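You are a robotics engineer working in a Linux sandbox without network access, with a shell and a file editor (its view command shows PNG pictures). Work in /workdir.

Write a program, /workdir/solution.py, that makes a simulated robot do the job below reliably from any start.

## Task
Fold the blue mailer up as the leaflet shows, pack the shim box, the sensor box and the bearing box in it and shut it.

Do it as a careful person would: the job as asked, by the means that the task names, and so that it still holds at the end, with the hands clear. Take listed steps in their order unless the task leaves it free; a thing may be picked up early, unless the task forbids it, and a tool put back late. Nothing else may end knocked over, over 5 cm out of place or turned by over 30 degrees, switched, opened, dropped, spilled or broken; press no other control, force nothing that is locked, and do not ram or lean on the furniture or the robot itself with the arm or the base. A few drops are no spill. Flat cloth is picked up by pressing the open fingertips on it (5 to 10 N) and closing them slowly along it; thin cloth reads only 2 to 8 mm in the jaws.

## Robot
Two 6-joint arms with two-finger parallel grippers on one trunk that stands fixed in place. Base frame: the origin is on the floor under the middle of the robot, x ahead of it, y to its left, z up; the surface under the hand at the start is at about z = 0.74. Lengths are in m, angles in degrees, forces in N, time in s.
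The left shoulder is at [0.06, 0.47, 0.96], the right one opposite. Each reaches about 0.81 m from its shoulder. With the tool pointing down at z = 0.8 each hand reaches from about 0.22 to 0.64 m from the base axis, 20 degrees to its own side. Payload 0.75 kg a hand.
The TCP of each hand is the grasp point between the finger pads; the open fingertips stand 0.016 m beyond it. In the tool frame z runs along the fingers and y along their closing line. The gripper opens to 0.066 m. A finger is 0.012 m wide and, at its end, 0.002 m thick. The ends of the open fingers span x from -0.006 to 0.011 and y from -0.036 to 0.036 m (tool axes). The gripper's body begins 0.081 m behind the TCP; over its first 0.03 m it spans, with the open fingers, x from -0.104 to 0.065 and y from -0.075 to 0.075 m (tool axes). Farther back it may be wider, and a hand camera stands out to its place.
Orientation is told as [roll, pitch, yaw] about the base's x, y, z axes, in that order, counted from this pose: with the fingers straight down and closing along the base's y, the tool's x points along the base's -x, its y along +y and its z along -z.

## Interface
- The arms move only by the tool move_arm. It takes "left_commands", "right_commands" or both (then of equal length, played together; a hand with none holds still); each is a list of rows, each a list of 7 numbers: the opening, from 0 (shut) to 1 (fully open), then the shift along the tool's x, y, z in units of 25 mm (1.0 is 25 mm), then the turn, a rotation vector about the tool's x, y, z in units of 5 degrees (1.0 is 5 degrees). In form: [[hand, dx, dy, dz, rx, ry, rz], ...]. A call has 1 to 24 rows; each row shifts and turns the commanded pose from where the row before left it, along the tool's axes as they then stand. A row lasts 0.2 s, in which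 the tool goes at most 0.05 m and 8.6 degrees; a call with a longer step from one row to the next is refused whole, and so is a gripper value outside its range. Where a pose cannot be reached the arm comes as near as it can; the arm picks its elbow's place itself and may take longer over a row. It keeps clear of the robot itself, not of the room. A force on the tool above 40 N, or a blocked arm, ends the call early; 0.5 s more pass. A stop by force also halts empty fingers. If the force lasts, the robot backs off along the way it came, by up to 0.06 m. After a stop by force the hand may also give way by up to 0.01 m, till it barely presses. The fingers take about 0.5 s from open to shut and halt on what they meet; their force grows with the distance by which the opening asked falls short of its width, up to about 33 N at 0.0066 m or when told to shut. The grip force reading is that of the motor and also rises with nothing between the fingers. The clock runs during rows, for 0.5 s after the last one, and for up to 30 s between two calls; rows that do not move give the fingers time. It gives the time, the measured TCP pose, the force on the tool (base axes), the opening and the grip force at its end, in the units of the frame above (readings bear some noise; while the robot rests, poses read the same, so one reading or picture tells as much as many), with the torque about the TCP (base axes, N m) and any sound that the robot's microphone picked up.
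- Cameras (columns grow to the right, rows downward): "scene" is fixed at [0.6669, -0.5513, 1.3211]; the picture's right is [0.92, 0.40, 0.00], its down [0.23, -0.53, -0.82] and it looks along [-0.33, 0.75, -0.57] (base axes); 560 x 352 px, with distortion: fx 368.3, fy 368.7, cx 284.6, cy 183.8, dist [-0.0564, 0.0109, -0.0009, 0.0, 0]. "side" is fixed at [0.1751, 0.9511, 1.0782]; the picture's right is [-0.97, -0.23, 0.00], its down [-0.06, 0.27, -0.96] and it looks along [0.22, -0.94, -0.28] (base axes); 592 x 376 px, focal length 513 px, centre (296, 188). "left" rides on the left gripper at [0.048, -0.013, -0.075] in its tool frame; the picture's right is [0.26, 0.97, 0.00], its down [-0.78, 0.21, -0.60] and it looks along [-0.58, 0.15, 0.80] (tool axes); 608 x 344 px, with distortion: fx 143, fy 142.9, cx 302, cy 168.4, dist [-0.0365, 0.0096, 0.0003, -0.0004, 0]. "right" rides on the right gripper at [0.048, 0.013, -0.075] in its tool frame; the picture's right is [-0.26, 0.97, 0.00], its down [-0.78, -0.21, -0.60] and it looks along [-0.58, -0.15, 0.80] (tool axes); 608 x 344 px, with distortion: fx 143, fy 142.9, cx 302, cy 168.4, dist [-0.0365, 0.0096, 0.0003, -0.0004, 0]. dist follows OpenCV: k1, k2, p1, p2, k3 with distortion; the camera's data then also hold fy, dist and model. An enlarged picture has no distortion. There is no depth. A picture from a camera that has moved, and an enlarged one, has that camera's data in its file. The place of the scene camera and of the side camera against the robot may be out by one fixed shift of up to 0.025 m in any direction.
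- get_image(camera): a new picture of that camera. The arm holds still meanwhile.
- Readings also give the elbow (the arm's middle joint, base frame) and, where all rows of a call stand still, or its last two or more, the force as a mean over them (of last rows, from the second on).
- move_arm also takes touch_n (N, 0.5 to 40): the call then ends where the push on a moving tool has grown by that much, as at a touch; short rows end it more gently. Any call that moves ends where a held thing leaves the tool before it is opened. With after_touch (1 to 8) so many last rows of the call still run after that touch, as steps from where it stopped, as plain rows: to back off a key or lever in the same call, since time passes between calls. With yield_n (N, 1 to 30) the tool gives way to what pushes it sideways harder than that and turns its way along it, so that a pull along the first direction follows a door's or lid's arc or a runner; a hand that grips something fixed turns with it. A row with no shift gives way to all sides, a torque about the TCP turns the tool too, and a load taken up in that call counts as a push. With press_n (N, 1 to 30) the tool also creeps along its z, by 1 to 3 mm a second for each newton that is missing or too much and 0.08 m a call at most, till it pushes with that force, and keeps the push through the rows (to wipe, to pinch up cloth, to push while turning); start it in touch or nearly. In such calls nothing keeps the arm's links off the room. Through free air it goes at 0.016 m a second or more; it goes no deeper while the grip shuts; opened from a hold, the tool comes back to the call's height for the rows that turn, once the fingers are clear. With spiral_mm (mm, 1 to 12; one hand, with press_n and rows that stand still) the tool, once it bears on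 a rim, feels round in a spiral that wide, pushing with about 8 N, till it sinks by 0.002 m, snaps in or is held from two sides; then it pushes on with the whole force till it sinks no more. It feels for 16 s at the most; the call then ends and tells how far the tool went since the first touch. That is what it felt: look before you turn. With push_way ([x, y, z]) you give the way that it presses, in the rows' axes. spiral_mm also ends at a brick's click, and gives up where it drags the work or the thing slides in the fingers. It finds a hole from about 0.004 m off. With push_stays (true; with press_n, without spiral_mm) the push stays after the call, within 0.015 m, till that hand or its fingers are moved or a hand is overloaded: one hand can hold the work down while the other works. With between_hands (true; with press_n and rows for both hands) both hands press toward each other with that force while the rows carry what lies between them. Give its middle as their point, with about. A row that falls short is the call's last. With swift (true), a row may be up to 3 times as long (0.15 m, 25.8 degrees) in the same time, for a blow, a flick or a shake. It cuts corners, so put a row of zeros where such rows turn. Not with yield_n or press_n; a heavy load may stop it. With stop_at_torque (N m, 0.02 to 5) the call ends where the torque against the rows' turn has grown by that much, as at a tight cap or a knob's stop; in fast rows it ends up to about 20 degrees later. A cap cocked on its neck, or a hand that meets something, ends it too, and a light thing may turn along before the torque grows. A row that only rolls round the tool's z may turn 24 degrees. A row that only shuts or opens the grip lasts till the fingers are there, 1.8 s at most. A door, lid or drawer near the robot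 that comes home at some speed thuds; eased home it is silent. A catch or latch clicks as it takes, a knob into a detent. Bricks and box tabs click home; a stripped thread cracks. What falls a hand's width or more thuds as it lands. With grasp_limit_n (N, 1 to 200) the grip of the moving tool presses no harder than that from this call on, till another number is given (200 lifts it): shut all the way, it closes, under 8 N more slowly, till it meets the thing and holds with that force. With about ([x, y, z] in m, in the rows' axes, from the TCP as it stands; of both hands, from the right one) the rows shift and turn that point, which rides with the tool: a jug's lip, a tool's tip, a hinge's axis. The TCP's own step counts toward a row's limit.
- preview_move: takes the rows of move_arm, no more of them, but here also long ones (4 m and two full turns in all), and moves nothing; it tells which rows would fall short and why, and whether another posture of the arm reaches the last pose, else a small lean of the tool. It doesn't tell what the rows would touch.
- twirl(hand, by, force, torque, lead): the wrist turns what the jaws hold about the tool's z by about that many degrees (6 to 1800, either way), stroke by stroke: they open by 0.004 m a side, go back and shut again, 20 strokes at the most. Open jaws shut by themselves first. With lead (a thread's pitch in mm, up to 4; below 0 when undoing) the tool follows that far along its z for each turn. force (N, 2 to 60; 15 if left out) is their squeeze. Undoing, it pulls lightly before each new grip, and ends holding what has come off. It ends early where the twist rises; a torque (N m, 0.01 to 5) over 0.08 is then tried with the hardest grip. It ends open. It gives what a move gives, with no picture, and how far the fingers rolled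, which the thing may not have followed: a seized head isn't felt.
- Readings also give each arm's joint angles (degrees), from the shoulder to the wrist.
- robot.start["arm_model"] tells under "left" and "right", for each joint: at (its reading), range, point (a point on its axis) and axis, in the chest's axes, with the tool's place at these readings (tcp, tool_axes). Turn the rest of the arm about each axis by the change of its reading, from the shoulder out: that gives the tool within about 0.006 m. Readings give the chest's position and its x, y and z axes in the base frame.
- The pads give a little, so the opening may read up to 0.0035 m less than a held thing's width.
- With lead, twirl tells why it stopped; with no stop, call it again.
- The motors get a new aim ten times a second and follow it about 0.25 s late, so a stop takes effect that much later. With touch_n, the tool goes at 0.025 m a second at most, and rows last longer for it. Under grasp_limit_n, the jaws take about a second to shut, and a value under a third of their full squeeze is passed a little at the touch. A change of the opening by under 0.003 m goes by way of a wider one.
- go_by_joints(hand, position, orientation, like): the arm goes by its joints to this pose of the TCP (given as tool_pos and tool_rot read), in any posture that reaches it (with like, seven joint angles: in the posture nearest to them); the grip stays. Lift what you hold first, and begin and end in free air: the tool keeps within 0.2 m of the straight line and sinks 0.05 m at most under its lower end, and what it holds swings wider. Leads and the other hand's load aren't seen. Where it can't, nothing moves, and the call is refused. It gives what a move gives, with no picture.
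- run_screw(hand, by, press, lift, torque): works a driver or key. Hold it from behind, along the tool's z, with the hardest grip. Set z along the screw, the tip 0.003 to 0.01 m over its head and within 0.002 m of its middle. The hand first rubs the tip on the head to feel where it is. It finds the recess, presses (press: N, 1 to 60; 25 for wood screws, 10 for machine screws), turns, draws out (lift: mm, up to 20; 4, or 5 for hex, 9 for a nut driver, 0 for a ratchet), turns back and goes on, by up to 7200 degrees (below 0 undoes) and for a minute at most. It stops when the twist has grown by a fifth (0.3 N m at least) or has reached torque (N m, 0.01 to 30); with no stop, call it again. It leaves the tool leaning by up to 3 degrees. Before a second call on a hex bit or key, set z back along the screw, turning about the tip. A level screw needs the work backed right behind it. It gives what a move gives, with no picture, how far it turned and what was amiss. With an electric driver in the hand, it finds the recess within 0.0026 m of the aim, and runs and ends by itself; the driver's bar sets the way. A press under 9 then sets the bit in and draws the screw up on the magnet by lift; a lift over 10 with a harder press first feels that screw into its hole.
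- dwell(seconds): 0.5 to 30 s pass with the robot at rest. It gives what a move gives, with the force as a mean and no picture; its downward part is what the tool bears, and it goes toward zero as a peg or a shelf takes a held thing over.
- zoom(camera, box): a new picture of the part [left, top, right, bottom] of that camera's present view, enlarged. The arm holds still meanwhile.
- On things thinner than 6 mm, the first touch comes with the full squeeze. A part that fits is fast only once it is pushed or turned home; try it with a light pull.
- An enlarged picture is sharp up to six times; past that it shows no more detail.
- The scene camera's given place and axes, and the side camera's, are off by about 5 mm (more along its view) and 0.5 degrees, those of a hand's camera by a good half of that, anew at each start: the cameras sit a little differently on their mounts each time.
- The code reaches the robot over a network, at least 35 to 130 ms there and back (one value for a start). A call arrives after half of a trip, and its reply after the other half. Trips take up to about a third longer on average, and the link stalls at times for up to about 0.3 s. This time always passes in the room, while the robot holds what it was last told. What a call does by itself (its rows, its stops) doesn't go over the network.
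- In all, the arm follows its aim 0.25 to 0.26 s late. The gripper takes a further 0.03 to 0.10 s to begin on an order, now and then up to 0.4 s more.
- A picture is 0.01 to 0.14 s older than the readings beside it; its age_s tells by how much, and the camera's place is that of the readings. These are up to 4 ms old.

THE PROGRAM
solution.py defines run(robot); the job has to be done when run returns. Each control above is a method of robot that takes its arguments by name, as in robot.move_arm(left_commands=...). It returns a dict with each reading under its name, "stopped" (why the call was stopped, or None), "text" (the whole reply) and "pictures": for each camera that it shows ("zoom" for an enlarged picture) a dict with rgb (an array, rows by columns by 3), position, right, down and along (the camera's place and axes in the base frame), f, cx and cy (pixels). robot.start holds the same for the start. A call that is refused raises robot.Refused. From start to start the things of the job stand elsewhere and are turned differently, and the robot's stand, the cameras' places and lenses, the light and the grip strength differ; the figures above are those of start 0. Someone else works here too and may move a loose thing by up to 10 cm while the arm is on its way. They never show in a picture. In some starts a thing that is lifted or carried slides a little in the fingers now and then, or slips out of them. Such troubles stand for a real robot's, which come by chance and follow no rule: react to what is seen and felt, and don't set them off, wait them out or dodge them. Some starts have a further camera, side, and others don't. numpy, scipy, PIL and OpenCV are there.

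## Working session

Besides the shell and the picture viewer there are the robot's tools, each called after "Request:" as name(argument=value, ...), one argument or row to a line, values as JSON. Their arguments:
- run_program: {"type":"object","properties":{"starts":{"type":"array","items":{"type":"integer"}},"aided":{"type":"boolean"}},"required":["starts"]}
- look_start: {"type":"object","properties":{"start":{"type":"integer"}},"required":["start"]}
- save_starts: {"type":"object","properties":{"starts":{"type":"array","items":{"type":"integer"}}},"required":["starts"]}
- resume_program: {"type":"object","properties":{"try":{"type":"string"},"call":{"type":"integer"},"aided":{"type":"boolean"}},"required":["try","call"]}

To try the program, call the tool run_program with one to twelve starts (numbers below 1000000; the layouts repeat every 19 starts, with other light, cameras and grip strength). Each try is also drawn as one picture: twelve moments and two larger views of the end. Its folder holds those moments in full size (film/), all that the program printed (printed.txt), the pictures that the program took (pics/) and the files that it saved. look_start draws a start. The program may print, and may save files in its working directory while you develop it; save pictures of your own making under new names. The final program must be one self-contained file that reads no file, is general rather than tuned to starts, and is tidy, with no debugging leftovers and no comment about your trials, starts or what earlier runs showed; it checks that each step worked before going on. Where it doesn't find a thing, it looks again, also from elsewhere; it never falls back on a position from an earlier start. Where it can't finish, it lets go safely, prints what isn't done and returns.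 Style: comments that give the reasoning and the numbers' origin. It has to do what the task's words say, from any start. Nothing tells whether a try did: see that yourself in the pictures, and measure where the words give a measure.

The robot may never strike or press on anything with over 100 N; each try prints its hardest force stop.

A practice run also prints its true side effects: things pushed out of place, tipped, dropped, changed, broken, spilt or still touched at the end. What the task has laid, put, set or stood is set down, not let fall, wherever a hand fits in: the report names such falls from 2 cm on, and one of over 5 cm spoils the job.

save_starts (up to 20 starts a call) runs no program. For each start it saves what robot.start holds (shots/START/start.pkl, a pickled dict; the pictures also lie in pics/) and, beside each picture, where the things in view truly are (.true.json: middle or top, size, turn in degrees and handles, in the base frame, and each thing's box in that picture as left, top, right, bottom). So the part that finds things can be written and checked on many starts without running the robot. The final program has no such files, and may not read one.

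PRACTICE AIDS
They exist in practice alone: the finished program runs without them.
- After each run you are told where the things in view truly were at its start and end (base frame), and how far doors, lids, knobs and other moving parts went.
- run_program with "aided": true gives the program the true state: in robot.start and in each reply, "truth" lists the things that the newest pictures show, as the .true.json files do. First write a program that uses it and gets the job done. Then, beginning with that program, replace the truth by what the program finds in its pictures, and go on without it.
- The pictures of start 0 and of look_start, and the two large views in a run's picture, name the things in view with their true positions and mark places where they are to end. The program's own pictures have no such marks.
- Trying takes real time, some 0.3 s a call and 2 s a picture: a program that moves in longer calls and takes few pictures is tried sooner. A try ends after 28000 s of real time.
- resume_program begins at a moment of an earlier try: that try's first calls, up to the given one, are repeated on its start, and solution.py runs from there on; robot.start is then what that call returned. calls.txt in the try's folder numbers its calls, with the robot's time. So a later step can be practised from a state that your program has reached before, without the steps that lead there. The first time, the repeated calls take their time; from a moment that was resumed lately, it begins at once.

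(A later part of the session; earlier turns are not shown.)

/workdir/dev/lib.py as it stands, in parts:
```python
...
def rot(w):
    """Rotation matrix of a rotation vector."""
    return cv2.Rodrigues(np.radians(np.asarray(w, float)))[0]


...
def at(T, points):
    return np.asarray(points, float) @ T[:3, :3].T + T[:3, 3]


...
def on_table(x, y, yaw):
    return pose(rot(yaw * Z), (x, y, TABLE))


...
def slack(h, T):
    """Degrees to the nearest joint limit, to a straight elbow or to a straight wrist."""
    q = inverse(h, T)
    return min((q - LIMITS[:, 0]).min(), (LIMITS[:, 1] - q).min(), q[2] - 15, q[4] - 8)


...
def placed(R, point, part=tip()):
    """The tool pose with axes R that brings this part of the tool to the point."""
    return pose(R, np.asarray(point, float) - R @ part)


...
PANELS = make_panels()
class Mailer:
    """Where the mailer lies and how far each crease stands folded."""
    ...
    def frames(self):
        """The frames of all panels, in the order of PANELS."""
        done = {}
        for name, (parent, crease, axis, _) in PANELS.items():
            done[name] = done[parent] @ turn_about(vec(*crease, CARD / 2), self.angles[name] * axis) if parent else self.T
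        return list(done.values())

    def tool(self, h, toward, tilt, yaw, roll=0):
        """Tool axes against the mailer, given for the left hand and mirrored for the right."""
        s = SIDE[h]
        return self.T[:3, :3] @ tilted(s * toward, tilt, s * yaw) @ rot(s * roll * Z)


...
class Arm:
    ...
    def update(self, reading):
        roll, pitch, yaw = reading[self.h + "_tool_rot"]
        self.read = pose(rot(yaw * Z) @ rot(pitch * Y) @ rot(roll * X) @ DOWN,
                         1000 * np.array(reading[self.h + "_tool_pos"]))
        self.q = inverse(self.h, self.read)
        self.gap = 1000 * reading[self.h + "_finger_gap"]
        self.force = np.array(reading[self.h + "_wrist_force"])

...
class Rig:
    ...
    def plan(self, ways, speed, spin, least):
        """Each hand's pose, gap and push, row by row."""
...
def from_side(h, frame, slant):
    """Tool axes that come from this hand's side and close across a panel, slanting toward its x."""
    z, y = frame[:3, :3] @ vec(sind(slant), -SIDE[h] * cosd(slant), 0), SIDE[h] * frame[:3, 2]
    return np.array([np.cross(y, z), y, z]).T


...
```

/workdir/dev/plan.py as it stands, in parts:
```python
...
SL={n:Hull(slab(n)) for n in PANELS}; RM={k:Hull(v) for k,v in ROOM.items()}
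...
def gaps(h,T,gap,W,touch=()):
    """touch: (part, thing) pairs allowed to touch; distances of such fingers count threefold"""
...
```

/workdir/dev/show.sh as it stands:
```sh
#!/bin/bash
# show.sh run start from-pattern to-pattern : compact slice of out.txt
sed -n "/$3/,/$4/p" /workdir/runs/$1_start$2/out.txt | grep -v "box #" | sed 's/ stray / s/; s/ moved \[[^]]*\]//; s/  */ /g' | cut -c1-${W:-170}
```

```bash
cd /workdir; for s in 28 30; do echo == $s; W=150 dev/show.sh 077 $s "STAGE the left wall" "END" | head -22; done; echo == 26;  W=190 dev/show.sh 077 26 "STAGE the lid shut" "boxes"
```

```text
== 28
STAGE the left wall latched (0) #368 t661 at(409,-0,0)
 seen #377 s0.03 met 202 err [-1.1 -0.3 -0.2] Rbe102:-11
 end 1 #377 t671 l[-37 200 150] e[1 0 0] r[0 -64 3] e[0 0 1] M(412,4,0 y1 t0) F=81 B=86 Lin=0
 held 32 #391 t694 l[3 230 44] e[-2 0 -2] r[0 -64 3] e[1 2 1] M(412,2,0 y1 t0) F=81 B=85 Lout=0 Ltop=15 Lin=21
 seen #394 s0.02 met 88 err [-0.2 0.8 -0.1] Rbe102:-11
 end 4 #394 t697 l[3 217 110] e[0 -1 -1] r[0 -64 4] e[1 2 1] M(412,2,0 y1 t0) F=81 B=85 Ltop=-1 Lin=6
 held 32 #408 t718 l[0 225 45] e[-1 5 -3] r[0 -63 3] e[1 2 1] M(412,1,0 y1 t0) F=81 B=85 Lout=0 Ltop=14 Lin=28
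 seen #411 s0.01 met 82 err [ 0.4 0.8 -0.2] Rbe102:-7
 end 13 #411 t721 l[1 212 110] e[0 -1 0] r[0 -63 3] e[1 2 1] M(412,1,0 y1 t0) F=80 B=85 Ltop=0 Lin=11
 held #419 t740 l[-1 54 116] e[2 6 -2] r[0 -64 3] e[1 3 1] M(412,1,0 y1 t0) Lout=91 Ltop=14 Lin=34
 seen #422 s0.05 met 213 err [ 0.7 1. -0.3] Rbe102:-4
 roll gap 34 #426 t760 l[3 69 73] e[-2 -1 -2] r[0 -64 3] e[1 3 1] M(412,1,0 y1 t0) F=80 Lout=92 Ltop=73 Lin=30
 roll gap 30 #427 t763 l[4 69 23] e[-4 2 -4] r[0 -63 3] e[1 3 1] M(412,1,0 y1 t0) F=81 B=84 Lout=89 Ltop=68 Lin=94
 roll gap 11 #428 t765 l[3 85 20] e[-3 1 -5] r[0 -63 3] e[1 3 1] M(412,0,0 y0 t0) F=81 B=84 Lout=90 Ltop=69 Lin=111
 down gap 10 #430 t769 l[4 86 20] e[-1 0 -5] r[0 -63 3] e[1 3 1] M(412,0,0 y1 t0) F=82 B=84 Lout=90 Ltop=69 Lin=111
 pressed #439 t780 l[0 90 78] e[0 0 0] r[0 -63 3] e[1 3 1] M(412,0,0 y1 t0) F=81 Lout=50 Ltop=42 Lin=75
 seen #447 s0.03 met 416 err [-0.2 0.8 0.1] Lbe90:+9 Lin65:+4
STAGE the left wall latched (1) #447 t791 at(410,-3,-0)
 roll gap 33 #459 t810 l[-2 56 91] e[0 12 -20] r[-1 -65 3] e[0 0 1] M(413,0,0 y0 t0) F=82 Lout=91 Ltop=72 Lin=26
 [460] TEXT stopped in row 5 (left hand): the force on the tool passed its limit at 40 N (the readings
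 [461] TEXT stopped in row 8 (left hand): the force on the tool passed its limit at 40 N (the readings
MISHAP #461 a move was stopped: stopped in row 8 (left hand): the force on the tool passed its limit at 40 N (the readings are from after the stop) in
== 30
STAGE the left wall latched (0) #344 t631 at(428,10,-6)
 seen #353 s0.04 met 214 err [-0.7 0.6 -0.1] Rbe102:-12
 end 0 #353 t641 l[-34 202 152] e[-1 -1 -2] r[1 -63 5] e[0 0 0] M(434,7,0 y-6 t0) F=80 B=85 Lin=0
 held 32 #367 t665 l[2 230 45] e[-3 0 -3] r[1 -63 5] e[0 1 0] M(434,6,0 y-7 t0) F=80 B=85 Lout=0 Ltop=19 Lin=17
 seen #370 s0.05 met 91 err [-0.3 1.8 -0.1] Ltop5:-5 Lin3:+4 Rbe102:-11
 end 9 #370 t668 l[3 217 110] e[0 0 0] r[1 -63 5] e[0 1 0] M(434,6,0 y-7 t0) F=80 B=85 Ltop=5 Lin=3
 held 32 #384 t689 l[1 226 45] e[-1 4 -4] r[1 -63 5] e[0 1 0] M(434,6,0 y-7 t0) F=80 B=85 Lout=6 Ltop=18 Lin=15
 seen #387 s0.08 met 97 err [0.1 1.5 0. ] Ltop6:-6 Lin4:+6 Rbe102:-9
 end 12 #387 t692 l[3 213 111] e[-2 0 -1] r[1 -63 5] e[0 1 0] M(434,6,0 y-7 t0) F=80 B=85 Ltop=6 Lin=4
 held #395 t712 l[-2 57 114] e[2 3 0] r[1 -63 5] e[0 1 0] M(434,6,0 y-7 t0) Lout=92 Ltop=26 Lin=17
 seen #398 s0.06 met 226 err [0.2 1.1 0.3] Ltop12:-11 Lin7:+9 Rbe102:-6
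 roll gap 33 #402 t732 l[-1 70 74] e[1 -2 -3] r[1 -63 4] e[0 1 1] M(434,6,0 y-7 t0) F=81 Lout=93 Ltop=77 Lin=20
 [403] TEXT stopped in row 9 (left hand): the force on the tool passed its limit at 40 N (the readings
 roll gap 27 #404 t736 l[-5 70 19] e[1 2 0] r[1 -62 4] e[-1 1 1] M(436,4,0 y-8 t0) F=80 B=82 Lout=89 Ltop=66 Lin=99
 roll gap 11 #405 t738 l[-6 85 17] e[1 2 -1] r[1 -62 4] e[-2 1 1] M(437,4,0 y-8 t0) F=81 Lout=90 Ltop=67 Lin=113
 down gap 10 #407 t742 l[-6 85 16] e[0 1 -5] r[1 -62 4] e[-2 1 1] M(437,4,0 y-8 t0) F=82 Lout=90 Ltop=67 Lin=113
 pressed #415 t753 l[-6 89 78] e[0 0 0] r[1 -62 4] e[-2 1 1] M(437,4,0 y-8 t0) F=80 Lout=53 Ltop=43 Lin=73
 seen #423 s0.03 met 435 err [-1. 0.9 0.2] Ltop40:+5 Rbe102:-7
STAGE the left wall latched (1) #423 t763 at(431,8,-8)
 roll gap 34 #435 t784 l[4 71 85] e[-8 -2 -13] r[1 -61 4] e[0 1 1] M(438,4,0 y-9 t0) F=80 Lout=78 Ltop=125 Lin=-36
 [436] TEXT stopped in row 7 (left hand): the force on the tool passed its limit at 40 N (the readings
 [437] TEXT stopped in row 10 (left hand): the force on the tool passed its limit at 40 N (the reading
== 26
STAGE the lid shut (0) #641 t1143 at(404,-1,2)
 pinched 1.9 #648 t1156 l[81 71 205] e[1 0 1] r[-23 -166 162] e[1 1 0] M(403,2,1 y2 t0) lid=-5 tuck=1 Lwing=102 Rwing=102
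 entered #651 t1166 l[-62 74 115] e[-5 2 -18] r[-58 -161 163] e[0 0 -1] M(429,0,16 y2 t16) F=83 lid=61 tuck=94 Lwing=102 Rwing=102
 entered #653 t1171 l[-66 77 106] e[-10 1 -10] r[-75 -159 163] e[0 0 -1] M(442,2,22 y1 t22) F=83 lid=67 tuck=92 Lwing=102 Rwing=102
 entered #655 t1177 l[-77 81 103] e[-8 0 -7] r[-98 -155 163] e[0 0 -1] M(454,4,31 y1 t33) F=83 lid=67 tuck=90 Lwing=102 Rwing=102
 taken over #657 t1180 l[-76 81 102] e[-9 -1 -6] r[-72 -8 128] e[-7 0 -15] M(454,5,31 y2 t33) F=82 lid=67 tuck=90 Lwing=102 Rwing=102
 let go #658 t1183 l[-49 150 124] e[-1 1 3] r[-50 -19 114] e[5 -8 -2] M(453,22,38 y5 t42) F=82 B=83 lid=72 tuck=90 Lwing=102 Rwing=102
 press 76 #659 t1185 l[-29 153 124] e[0 1 3] r[-51 -19 89] e[8 -3 9] M(449,23,46 y9 t55) F=82 B=83 lid=81 tuck=90 Lwing=102 Rwing=102
 press 84 #660 t1186 l[-25 154 124] e[0 1 3] r[-55 -19 76] e[7 0 9] M(453,27,52 y12 t67) F=82 B=83 lid=81 tuck=90 Rwing=102
 press 91 #661 t1187 l[-10 154 124] e[0 1 3] r[-41 -20 65] e[7 1 10] M(449,29,56 y17 t83) F=83 B=83 lid=81 tuck=90 Rwing=102
 pressed #662 t1198 l[0 156 126] e[0 0 1] r[-48 -16 62] e[9 1 13] M(449,29,56 y17 t83) F=83 B=83 lid=80 tuck=90 Rwing=102
 seen #666 s0.15 met 374 err [-7.7 0.8 -1. ] Lwing102:-10 Ltop81:-11 Lin98:+5 Rwing102:-13 Rtop81:-10 Rin99:+4
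DONE
END t1202 M(449,29,57 y17 t83) Lwing=102 Rwing=102 | all: {'F': 83, 'B': 83, 'lid': 77, 'tuck': 90, 'Lfe': 90, 'Lbe': 90, 'Lout': 90, 'Ltop': 81, 'Lin': 98, 'Lwing': 102, 'Rfe': 90, 'Rbe': 9
 boxes [('shim', [31, 4, 49], -180, 83), ('sens', [12, -3, 41], 90, 80), ('bear', [-32, 0, 26], -180, 155)]
```

```bash
cd /workdir; for s in 21 27; do echo == $s; W=150 dev/show.sh 077 $s "STAGE the back wall up" "STAGE the left ears" | grep -E "STAGE|shut|over|felt|seen" | awk '/felt/{n++; if(n%12>5 && n%12!=0) next} {print}'; done
```

```text
== 21
STAGE the back wall upright (0) #103 t160 at(407,3,0)
 shut 2.6 #116 t180 l[105 80 58] e[0 0 -2] r[-40 -14 3] e[4 2 1] M(409,5,0 y1 t0) B=75 lid=0 Lbe=-9
 over F0.0 #121 t189 l[44 85 66] e[3 0 -3] r[-40 -14 3] e[4 2 1] M(409,5,0 y1 t0) B=101 lid=-2 Lbe=-25
 F6.0 felt 121 #124 t194 l[31 83 50] e[8 -1 10] r[-40 -14 3] e[4 2 1] M(409,5,0 y1 t0) B=122 lid=1 Lbe=-7
 F5.0 felt 129 #126 t198 l[23 84 48] e[4 -2 7] r[-40 -14 3] e[4 2 1] M(409,5,0 y1 t0) B=130 lid=1 Lbe=-7
 F5.0 felt 131 #128 t201 l[21 85 47] e[-3 -3 1] r[-40 -14 3] e[4 2 1] M(409,5,0 y1 t0) B=133 lid=-2 Lbe=-7
 F9.2 felt 136 #130 t205 l[18 87 44] e[-7 -5 -2] r[-40 -14 3] e[4 2 1] M(409,5,0 y1 t0) B=136 lid=-9 Lbe=-6
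 F16.1 felt 141 #132 t209 l[14 86 40] e[-8 -5 -5] r[-40 -14 3] e[4 2 1] M(408,6,0 y1 t0) B=141 lid=-18 Lbe=-14
 F24.0 felt 148 #146 t236 l[10 86 35] e[-2 -5 0] r[-40 -14 3] e[6 1 1] M(407,7,0 y3 t0) B=148 lid=-30 Lbe=-29
 seen #154 s0.03 met 444 err [0.2 0.4 0.1] 
STAGE the front wall raised (0) #154 t248 at(403,6,3)
 seen #159 s0.02 met 244 err [-0.2 -0.3 0.1] 
 seen #189 s0.02 met 196 err [0.2 0. 0.2] Lfe15:-13
 seen #195 s0.03 met 474 err [0.4 0.8 0.1] 
STAGE the front wall upright (0) #195 t321 at(399,10,0)
 shut 3.3 #209 t344 l[-105 76 54] e[-2 2 1] r[25 -82 7] e[2 3 2] M(406,13,3 y-1 t1) F=73 Lfe=-10
 over F3.3 #214 t353 l[-49 82 60] e[2 0 2] r[26 -82 7] e[4 2 2] M(404,14,0 y0 t0) F=97 Lfe=-25
 F6.0 felt 112 #217 t358 l[-49 79 56] e[-6 -6 4] r[25 -82 7] e[3 3 2] M(412,15,0 y-6 t0) F=100 Lfe=-7
 F8.6 felt 120 #219 t361 l[-45 80 49] e[-3 -7 7] r[25 -82 7] e[3 3 2] M(414,15,0 y-7 t0) F=105 Lfe=-7
 F12.6 felt 128 #221 t364 l[-46 80 38] e[5 -7 11] r[25 -82 7] e[3 3 2] M(415,15,0 y-8 t0) F=108 Lfe=-7
 F18.6 felt 148 #223 t368 l[-55 82 17] e[12 -11 24] r[25 -82 7] e[2 4 2] M(420,15,0 y-11 t0) F=100 Lfe=-7
 F17.8 felt 158 #225 t372 l[-56 80 11] e[17 -8 24] r[25 -82 7] e[2 4 2] M(421,15,0 y-11 t0) F=99 Lfe=-7
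 F5.0 felt 152 #239 t399 l[-54 73 17] e[11 -2 17] r[25 -82 7] e[-1 6 2] M(426,12,0 y-12 t0) F=101 Lfe=-7
 seen #248 s0.03 met 484 err [ 0. 0.7 -0. ] Rfe0:-13
STAGE the front wall upright (1) #248 t415 at(423,12,-12)
 seen #260 s0.03 met 461 err [ 0.4 1.2 -0. ] 
 shut 2.9 #272 t451 l[-103 79 54] e[-1 1 1] r[24 -82 7] e[2 3 2] M(418,6,1 y-2 t0) F=76 Lfe=-11
 over F1.9 #277 t460 l[-47 83 62] e[1 1 0] r[24 -82 7] e[2 3 2] M(418,6,0 y-2 t0) F=98 Lfe=-24
 F6.0 felt 110 #280 t464 l[-44 84 55] e[-5 -7 6] r[24 -82 7] e[1 3 2] M(423,7,0 y-5 t0) F=106 Lfe=-6
 F9.8 felt 121 #282 t468 l[-45 84 43] e[0 -10 12] r[24 -82 7] e[1 3 2] M(427,7,0 y-8 t0) F=108 Lfe=-6
 F13.6 felt 132 #284 t471 l[-47 83 31] e[8 -9 18] r[24 -82 7] e[1 3 2] M(429,7,0 y-9 t0) F=112 Lfe=-6
 F17.6 felt 146 #286 t475 l[-45 83 20] e[10 -9 22] r[24 -82 7] e[1 4 2] M(431,7,0 y-10 t0) F=129 Lfe=-6
 F18.0 felt 152 #288 t480 l[-44 83 18] e[11 -8 17] r[24 -82 7] e[1 4 2] M(432,6,0 y-11 t0) F=136 Lfe=-23
 F9.7 felt 152 #302 t506 l[-43 80 20] e[5 -8 14] r[23 -82 7] e[0 6 2] M(436,4,0 y-13 t0) F=131 Lfe=-18
 seen #311 s0.03 met 442 err [-0. 0.7 0. ] 
STAGE the left ears in (0) #311 t522 at(434,5,-13)
== 27
STAGE the back wall upright (0) #146 t218 at(410,3,-1)
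 shut 2.6 #159 t239 l[105 81 57] e[1 -1 -2] r[-37 -14 4] e[3 1 1] M(406,2,0 y0 t0) B=75 lid=0 Lbe=-10
 over F0.0 #164 t248 l[45 85 65] e[3 -1 -3] r[-37 -14 3] e[3 1 1] M(406,2,0 y-1 t0) B=100 lid=-2 Lbe=-26
 F6.0 felt 123 #167 t253 l[32 84 48] e[10 -3 12] r[-37 -14 4] e[4 1 1] M(405,2,0 y0 t0) B=124 lid=0 Lbe=-8
 F5.0 felt 129 #169 t256 l[25 85 47] e[4 -4 8] r[-37 -14 4] e[4 1 1] M(405,2,0 y0 t0) B=130 lid=1 Lbe=-8
 F5.0 felt 131 #171 t260 l[23 85 47] e[-4 -4 2] r[-37 -14 4] e[4 1 1] M(404,3,0 y0 t0) B=132 lid=-4 Lbe=-8
 F9.4 felt 135 #173 t263 l[20 85 44] e[-7 -4 -2] r[-37 -14 4] e[5 1 1] M(404,3,0 y1 t0) B=136 lid=-10 Lbe=-8
 F16.5 felt 143 #175 t268 l[16 85 39] e[-6 -5 -4] r[-37 -15 4] e[6 0 0] M(403,4,0 y1 t0) B=142 lid=-22 Lbe=-18
 F24.0 felt 151 #189 t295 l[12 85 33] e[0 -5 1] r[-37 -14 4] e[7 -1 1] M(401,5,0 y3 t0) B=150 lid=-36 Lbe=-35
 seen #197 s0.03 met 463 err [0.8 0.4 0.1] 
STAGE the front wall raised (0) #197 t307 at(403,7,3)
 seen #214 s0.04 met 259 err [ 0.4 -0.2 0.1] 
 seen #223 s0.05 met 142 err [-0.4 0.4 -0.4] Lfe6:-6
 seen #252 s0.04 met 220 err [-0.1 -0.1 0.2] Lfe18:-17
 seen #258 s0.03 met 474 err [ 1. 0.5 -0. ] Lfe18:-8
STAGE the front wall upright (0) #258 t410 at(406,7,2)
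 shut 3.4 #272 t434 l[-105 77 54] e[-1 1 1] r[27 -82 7] e[1 3 2] M(408,8,1 y1 t1) F=73 Lfe=-7
 over F2.7 #277 t443 l[-48 82 63] e[0 1 0] r[27 -82 7] e[1 3 3] M(407,8,0 y1 t0) F=96 Lfe=-23
 F6.0 felt 109 #280 t447 l[-46 80 55] e[-5 -5 5] r[26 -82 7] e[1 3 3] M(413,10,0 y-3 t0) F=102 Lfe=-5
 F10.0 felt 120 #282 t451 l[-40 81 47] e[-2 -7 9] r[27 -83 7] e[1 3 3] M(414,10,0 y-3 t0) F=112 Lfe=-5
 F14.2 felt 130 #284 t454 l[-43 83 34] e[6 -9 15] r[26 -82 7] e[1 4 3] M(416,10,0 y-5 t0) F=116 Lfe=-5
 F19.0 felt 145 #286 t458 l[-41 83 22] e[9 -10 20] r[26 -82 7] e[1 4 3] M(418,10,0 y-6 t0) F=133 Lfe=-7
 F20.0 felt 150 #288 t462 l[-38 84 20] e[10 -9 15] r[26 -83 7] e[1 5 3] M(418,10,0 y-6 t0) F=141 Lfe=-26
 F19.2 felt 152 #302 t489 l[-38 83 19] e[8 -10 16] r[26 -83 7] e[0 6 3] M(420,9,0 y-7 t0) F=142 Lfe=-29
 seen #311 s0.03 met 518 err [ 0.5 0.8 -0.1] 
STAGE the left ears in (0) #311 t505 at(425,12,-7)
```

```bash
cd /workdir/dev; cat > t2.py <<'EOF'
from plan import *
import plan
from lib import *
np.set_printoptions(precision=0,suppress=True)
def fs(mailer,wall,angle,r,out,slant):
    end, ear = np.sign(PANELS[wall][1][0]), "left %s ear" % wall.split()[0]
    frame = mailer.frame(wall, {wall: angle})
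    R = from_side("left", mailer.frame(ear, {wall: angle, ear: -out}), -end*slant) @ rot(180 * Z)
    return placed(R, at(frame, (end * (56.5 + r), 85, 0.5)))
m=Mailer(on_table(410,3,0))
helper=placed(m.tool('right',-90,50,-88),at(m.T,(26,-81,4.5)))
for a in (115,128,140,149):
  for out in (6,14,21):
    row=[]
    for slant in (25,33,42):
      T=fs(m,'front wall',a,62,out,slant); F=plan.frames(dict(F=a,B=84,lid=-14,Lbe=-14,Lfe=-out,Rbe=-18))
      W={n:plan.SL[n].at(m.T@F[n]) for n in plan.SL if n not in('F','Lfe')}; W.update({k:plan.RM[k] for k in('table','plate')})
      g=sorted(plan.gaps('left',T,3,W))[:2]
      row.append('%d: s%.0f '%(slant,slack('left',T))+','.join('%s/%s %.0f'%(x,y,d) for d,x,y in g))
    print(a,out,' | '.join(row))
EOF
python3 t2.py
```

```text
115 6 25: s29 bracket/Lin 0,bracket/table 3 | 33: s31 bracket/Lin 18,bracket/table 21 | 42: s32 rail/Lwing 21
115 14 25: s33 bracket/table 11,bracket/Lin 14 | 33: s35  | 42: s36 
115 21 25: s36 bracket/table 18 | 33: s31  | 42: s30 
128 6 25: s25 bracket/Lin -2,bracket/table 1 | 33: s25 bracket/Lin 14,bracket/table 17 | 42: s25 camera/Lwing 13,rail/Lbe 17
128 14 25: s29 bracket/table 13,bracket/Lin 14 | 33: s29 camera/Lwing 25 | 42: s29 camera/Lwing 19
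128 21 25: s32 bracket/table 23 | 33: s33  | 42: s32 camera/Lwing 23
140 6 25: s19 rail/Lin -9,rail/table -6 | 33: s19 camera/Lwing -2,rail/Lin -1 | 42: s17 camera/Lwing -16,rail/Lbe 7
140 14 25: s24 rail/Lin 3,rail/table 6 | 33: s23 camera/Lwing -0,rail/Lin 11 | 42: s21 camera/Lwing -15,rail/Lbe 14
140 21 25: s28 rail/Lin 14,camera/Lwing 14 | 33: s27 camera/Lwing 1,rail/Lin 22 | 42: s24 camera/Lwing -10,rail/Lbe 19
149 6 25: s15 rail/Lin -24,rail/table -21 | 33: s14 rail/table -14,rail/Lin -13 | 42: s11 rail/table -7,camera/Lbe -3
149 14 25: s20 rail/Lin -11,rail/table -8 | 33: s18 rail/Lin -4,rail/table -1 | 42: s15 camera/Lwing 2,camera/Lbe 3
149 21 25: s24 rail/Lin 2,rail/table 5 | 33: s22 camera/Lwing -1,rail/Lin 8 | 42: s18 camera/Lwing -2,camera/Lbe 7
```

```bash
cd /workdir; for s in 077_start23 077_start24 077_start26 077_start27 076_start20 076_start22 076_start23 077_start28 077_start30; do grep -E "STAGE the .* wall latched|  held #|roll gap|down gap|pressed|click" runs/$s/out.txt | python3 -c "
import sys,re
o='$s'[2:3]+'/'+'$s'[-2:]
for l in sys.stdin:
    if 'STAGE' in l: o+='\n  '+l.split()[2][0]
    elif 'click' in l: o+=' CLICK'
    elif 'lid=' in l or 'wing' in l: pass
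    else:
        g=lambda k:(re.search(r'\b[LR]?'+k+r'=(-?\d+)',l) or [0,'?'])[1]
        o+=' | %s %s/%s/%s'%(l.split()[0][:1],g('out'),g('top'),g('in'))+(' F%s B%s'%(g('F'),g('B')) if 'down' in l else '')
print(o)"; done; grep -h "held gap" runs/077_start2[3467]/out.txt | grep wing | cut -c1-90 | head -4
```

```text
7/23
  l | h 92/24/23 | r 91/81/22 | r 89/85/80 | r 90/70/110 | d 90/80/100 F83 B83 CLICK
  r | h 92/25/23 | r 92/80/23 | r 91/84/82 | r 90/70/110 | d 90/80/100 F83 B? CLICK
7/24
  l | h 91/23/25 | r 91/81/24 | r 90/88/78 | r 90/71/109 CLICK | d 90/80/100 F83 B84
  r | h 92/15/34 | r 92/76/31 | r 90/85/79 | r 90/70/110 | d 90/77/103 F83 B? CLICK | p 90/80/99
7/26
  l | h 91/15/35 | r 91/79/31 | r 89/93/71 | r 90/69/111 CLICK | d 90/80/100 F86 B85
  r | h 91/21/28 | r 91/84/25 | r 89/95/63 | r 90/70/110 CLICK | d 90/80/100 F86 B?
7/27
  l | h 91/26/24 | r 92/82/23 | r 90/90/73 | r 90/71/109 CLICK | d 90/80/100 F84 B85
  r | h 91/17/34 | r 91/79/31 | r 91/90/73 | r 90/69/110 CLICK | d 90/80/100 F84 B?
6/20
  l | h 91/20/28 | r 91/83/25 | r 90/85/81 | r 90/70/110 CLICK | d 90/80/100 F85 B85
  r | h 91/24/24 | r 91/84/21 | r 89/93/71 | r 90/71/109 CLICK | d 90/80/100 F85 B?
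6/22
  l | h 91/18/31 | r 91/82/28 | r 89/86/80 | r 90/73/107 CLICK | d 90/81/100 F86 B?
  r | h 91/26/22 | r 91/85/20 | r 89/87/70 | r 90/69/111 CLICK | d 90/80/100 F85 B?
6/23
  l | h 91/28/20 | r 91/85/18 | r 89/92/72 | r 90/69/111 CLICK | d 90/80/100 F84 B85
  r | h ?/?/?
  r
  r | h 91/32/14 | r 91/85/16 | r 89/92/71 | r 90/70/110 CLICK | d 90/80/100 F84 B?
7/28
  l | h 91/14/34 | r 92/73/30 | r 89/68/94 | r 90/69/111 | d 90/69/111 F82 B84 | p 50/42/75
  l | r 91/72/26
  l | r 90/58/51 | r 89/75/90 | r 90/69/111 | d 90/72/108 F82 B82 | p 90/73/106
  l
7/30
  l | h 92/26/17 | r 93/77/20 | r 89/66/99 | r 90/67/113 | d 90/67/113 F82 B? | p 53/43/73
  l | r 78/125/-36
  l | r 98/81/8
  l
  held gap 9 #590 t1056 l[68 41 134] e[-1 1 1] r[77 -37 206] e[-5 3 0] M(419,-4,2 y-7 t1) 
  held gap 9 #607 t1106 l[75 40 207] e[-2 -5 0] r[68 -40 133] e[0 0 2] M(412,0,2 y-6 t1) B
  held gap 9 #563 t1030 l[67 42 133] e[0 0 2] r[76 -37 207] e[-3 4 -1] M(417,0,2 y-3 t1) B
  held gap 10 #580 t1081 l[74 39 208] e[-2 -5 -1] r[67 -41 133] e[0 -1 2] M(411,4,2 y-2 t1
```

```bash
cd /workdir; for s in 23 24 27 26; do n=$(grep "pinched" runs/077_start$s/out.txt | head -1 | sed 's/.*#\([0-9]*\).*/\1/'); echo == $s; python3 dev/tr.py $s $((n+1)) $((n+3)) l 0 F,B,lid,tuck; grep END runs/077_start$s/out.txt | cut -c1-110; done; grep -h "held gap" runs/077_start2[3467]/out.txt | grep wing | cut -c1-20 | tr '\n' ' '
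```

```text
== 23
622 t1140 l[10 71 175] e[1 0 0] F[10 -4 0] g2 M(412,0,1 y-7 t0) lid=21 tuck=86 
623 t1142 l[-16 71 149] e[2 1 1] F[8 -2 0] g2 M(415,-1,0 y-7 t0) F=83 lid=34 tuck=106 
624 t1144 l[-55 72 99] e[-2 -2 -2] F[2 -1 5] g2 M(423,0,6 y-7 t5) F=83 lid=63 tuck=101 
END t1171 M(407,9,0 y-8 t0) Lwing=102 Rwing=102 | all: {'F': 83, 'B': 91, 'lid': 92, 'tuck': 88, 'Lfe': 90, 'L
== 24
593 t1114 l[11 71 175] e[-1 0 -1] F[9 -4 1] g2 M(413,3,0 y-3 t0) lid=22 tuck=86 
594 t1116 l[-15 71 149] e[1 1 2] F[7 -4 -1] g2 M(415,2,1 y-3 t0) F=83 lid=38 tuck=103 
595 t1119 l[-54 72 99] e[-5 0 -2] F[3 -2 6] g2 M(426,3,7 y-3 t7) F=83 lid=68 tuck=97 
END t1146 M(407,11,0 y-2 t0) Lwing=101 Rwing=102 | all: {'F': 83, 'B': 87, 'lid': 95, 'tuck': 84, 'Lfe': 90, '
== 27
619 t1123 l[9 71 176] e[0 0 -1] F[10 -1 0] g2 M(418,13,0 y-7 t0) lid=21 tuck=85 
620 t1125 l[-20 71 147] e[2 1 4] F[8 -1 -1] g2 M(423,11,1 y-8 t0) F=84 lid=40 tuck=100 
621 t1128 l[-58 73 104] e[-7 -1 -7] F[5 -2 7] g2 M(439,12,11 y-6 t11) F=83 lid=65 tuck=98 
END t1154 M(412,24,0 y-7 t0) Lwing=102 Rwing=102 | all: {'F': 83, 'B': 88, 'lid': 95, 'tuck': 84, 'Lfe': 90, '
== 26
649 t1161 l[5 70 174] e[2 0 0] F[8 -4 -1] g2 M(407,2,0 y2 t0) lid=23 tuck=83 
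650 t1164 l[-25 70 147] e[4 1 4] F[7 -3 -2] g2 M(413,1,2 y1 t1) F=86 lid=42 tuck=98 
651 t1166 l[-62 74 115] e[-5 2 -18] F[-1 5 21] g2 M(429,0,16 y2 t16) F=83 lid=61 tuck=94 
END t1202 M(449,29,57 y17 t83) Lwing=102 Rwing=102 | all: {'F': 83, 'B': 83, 'lid': 77, 'tuck': 90, 'Lfe': 90,
  held gap 9 #590 t1   held gap 9 #607 t1   held gap 9 #563 t1   held gap 10 #580 t   held gap 9 #617 t1   held gap 9 #634 t1   held gap 9 #590 t1   held gap 9 #607 t1 
```

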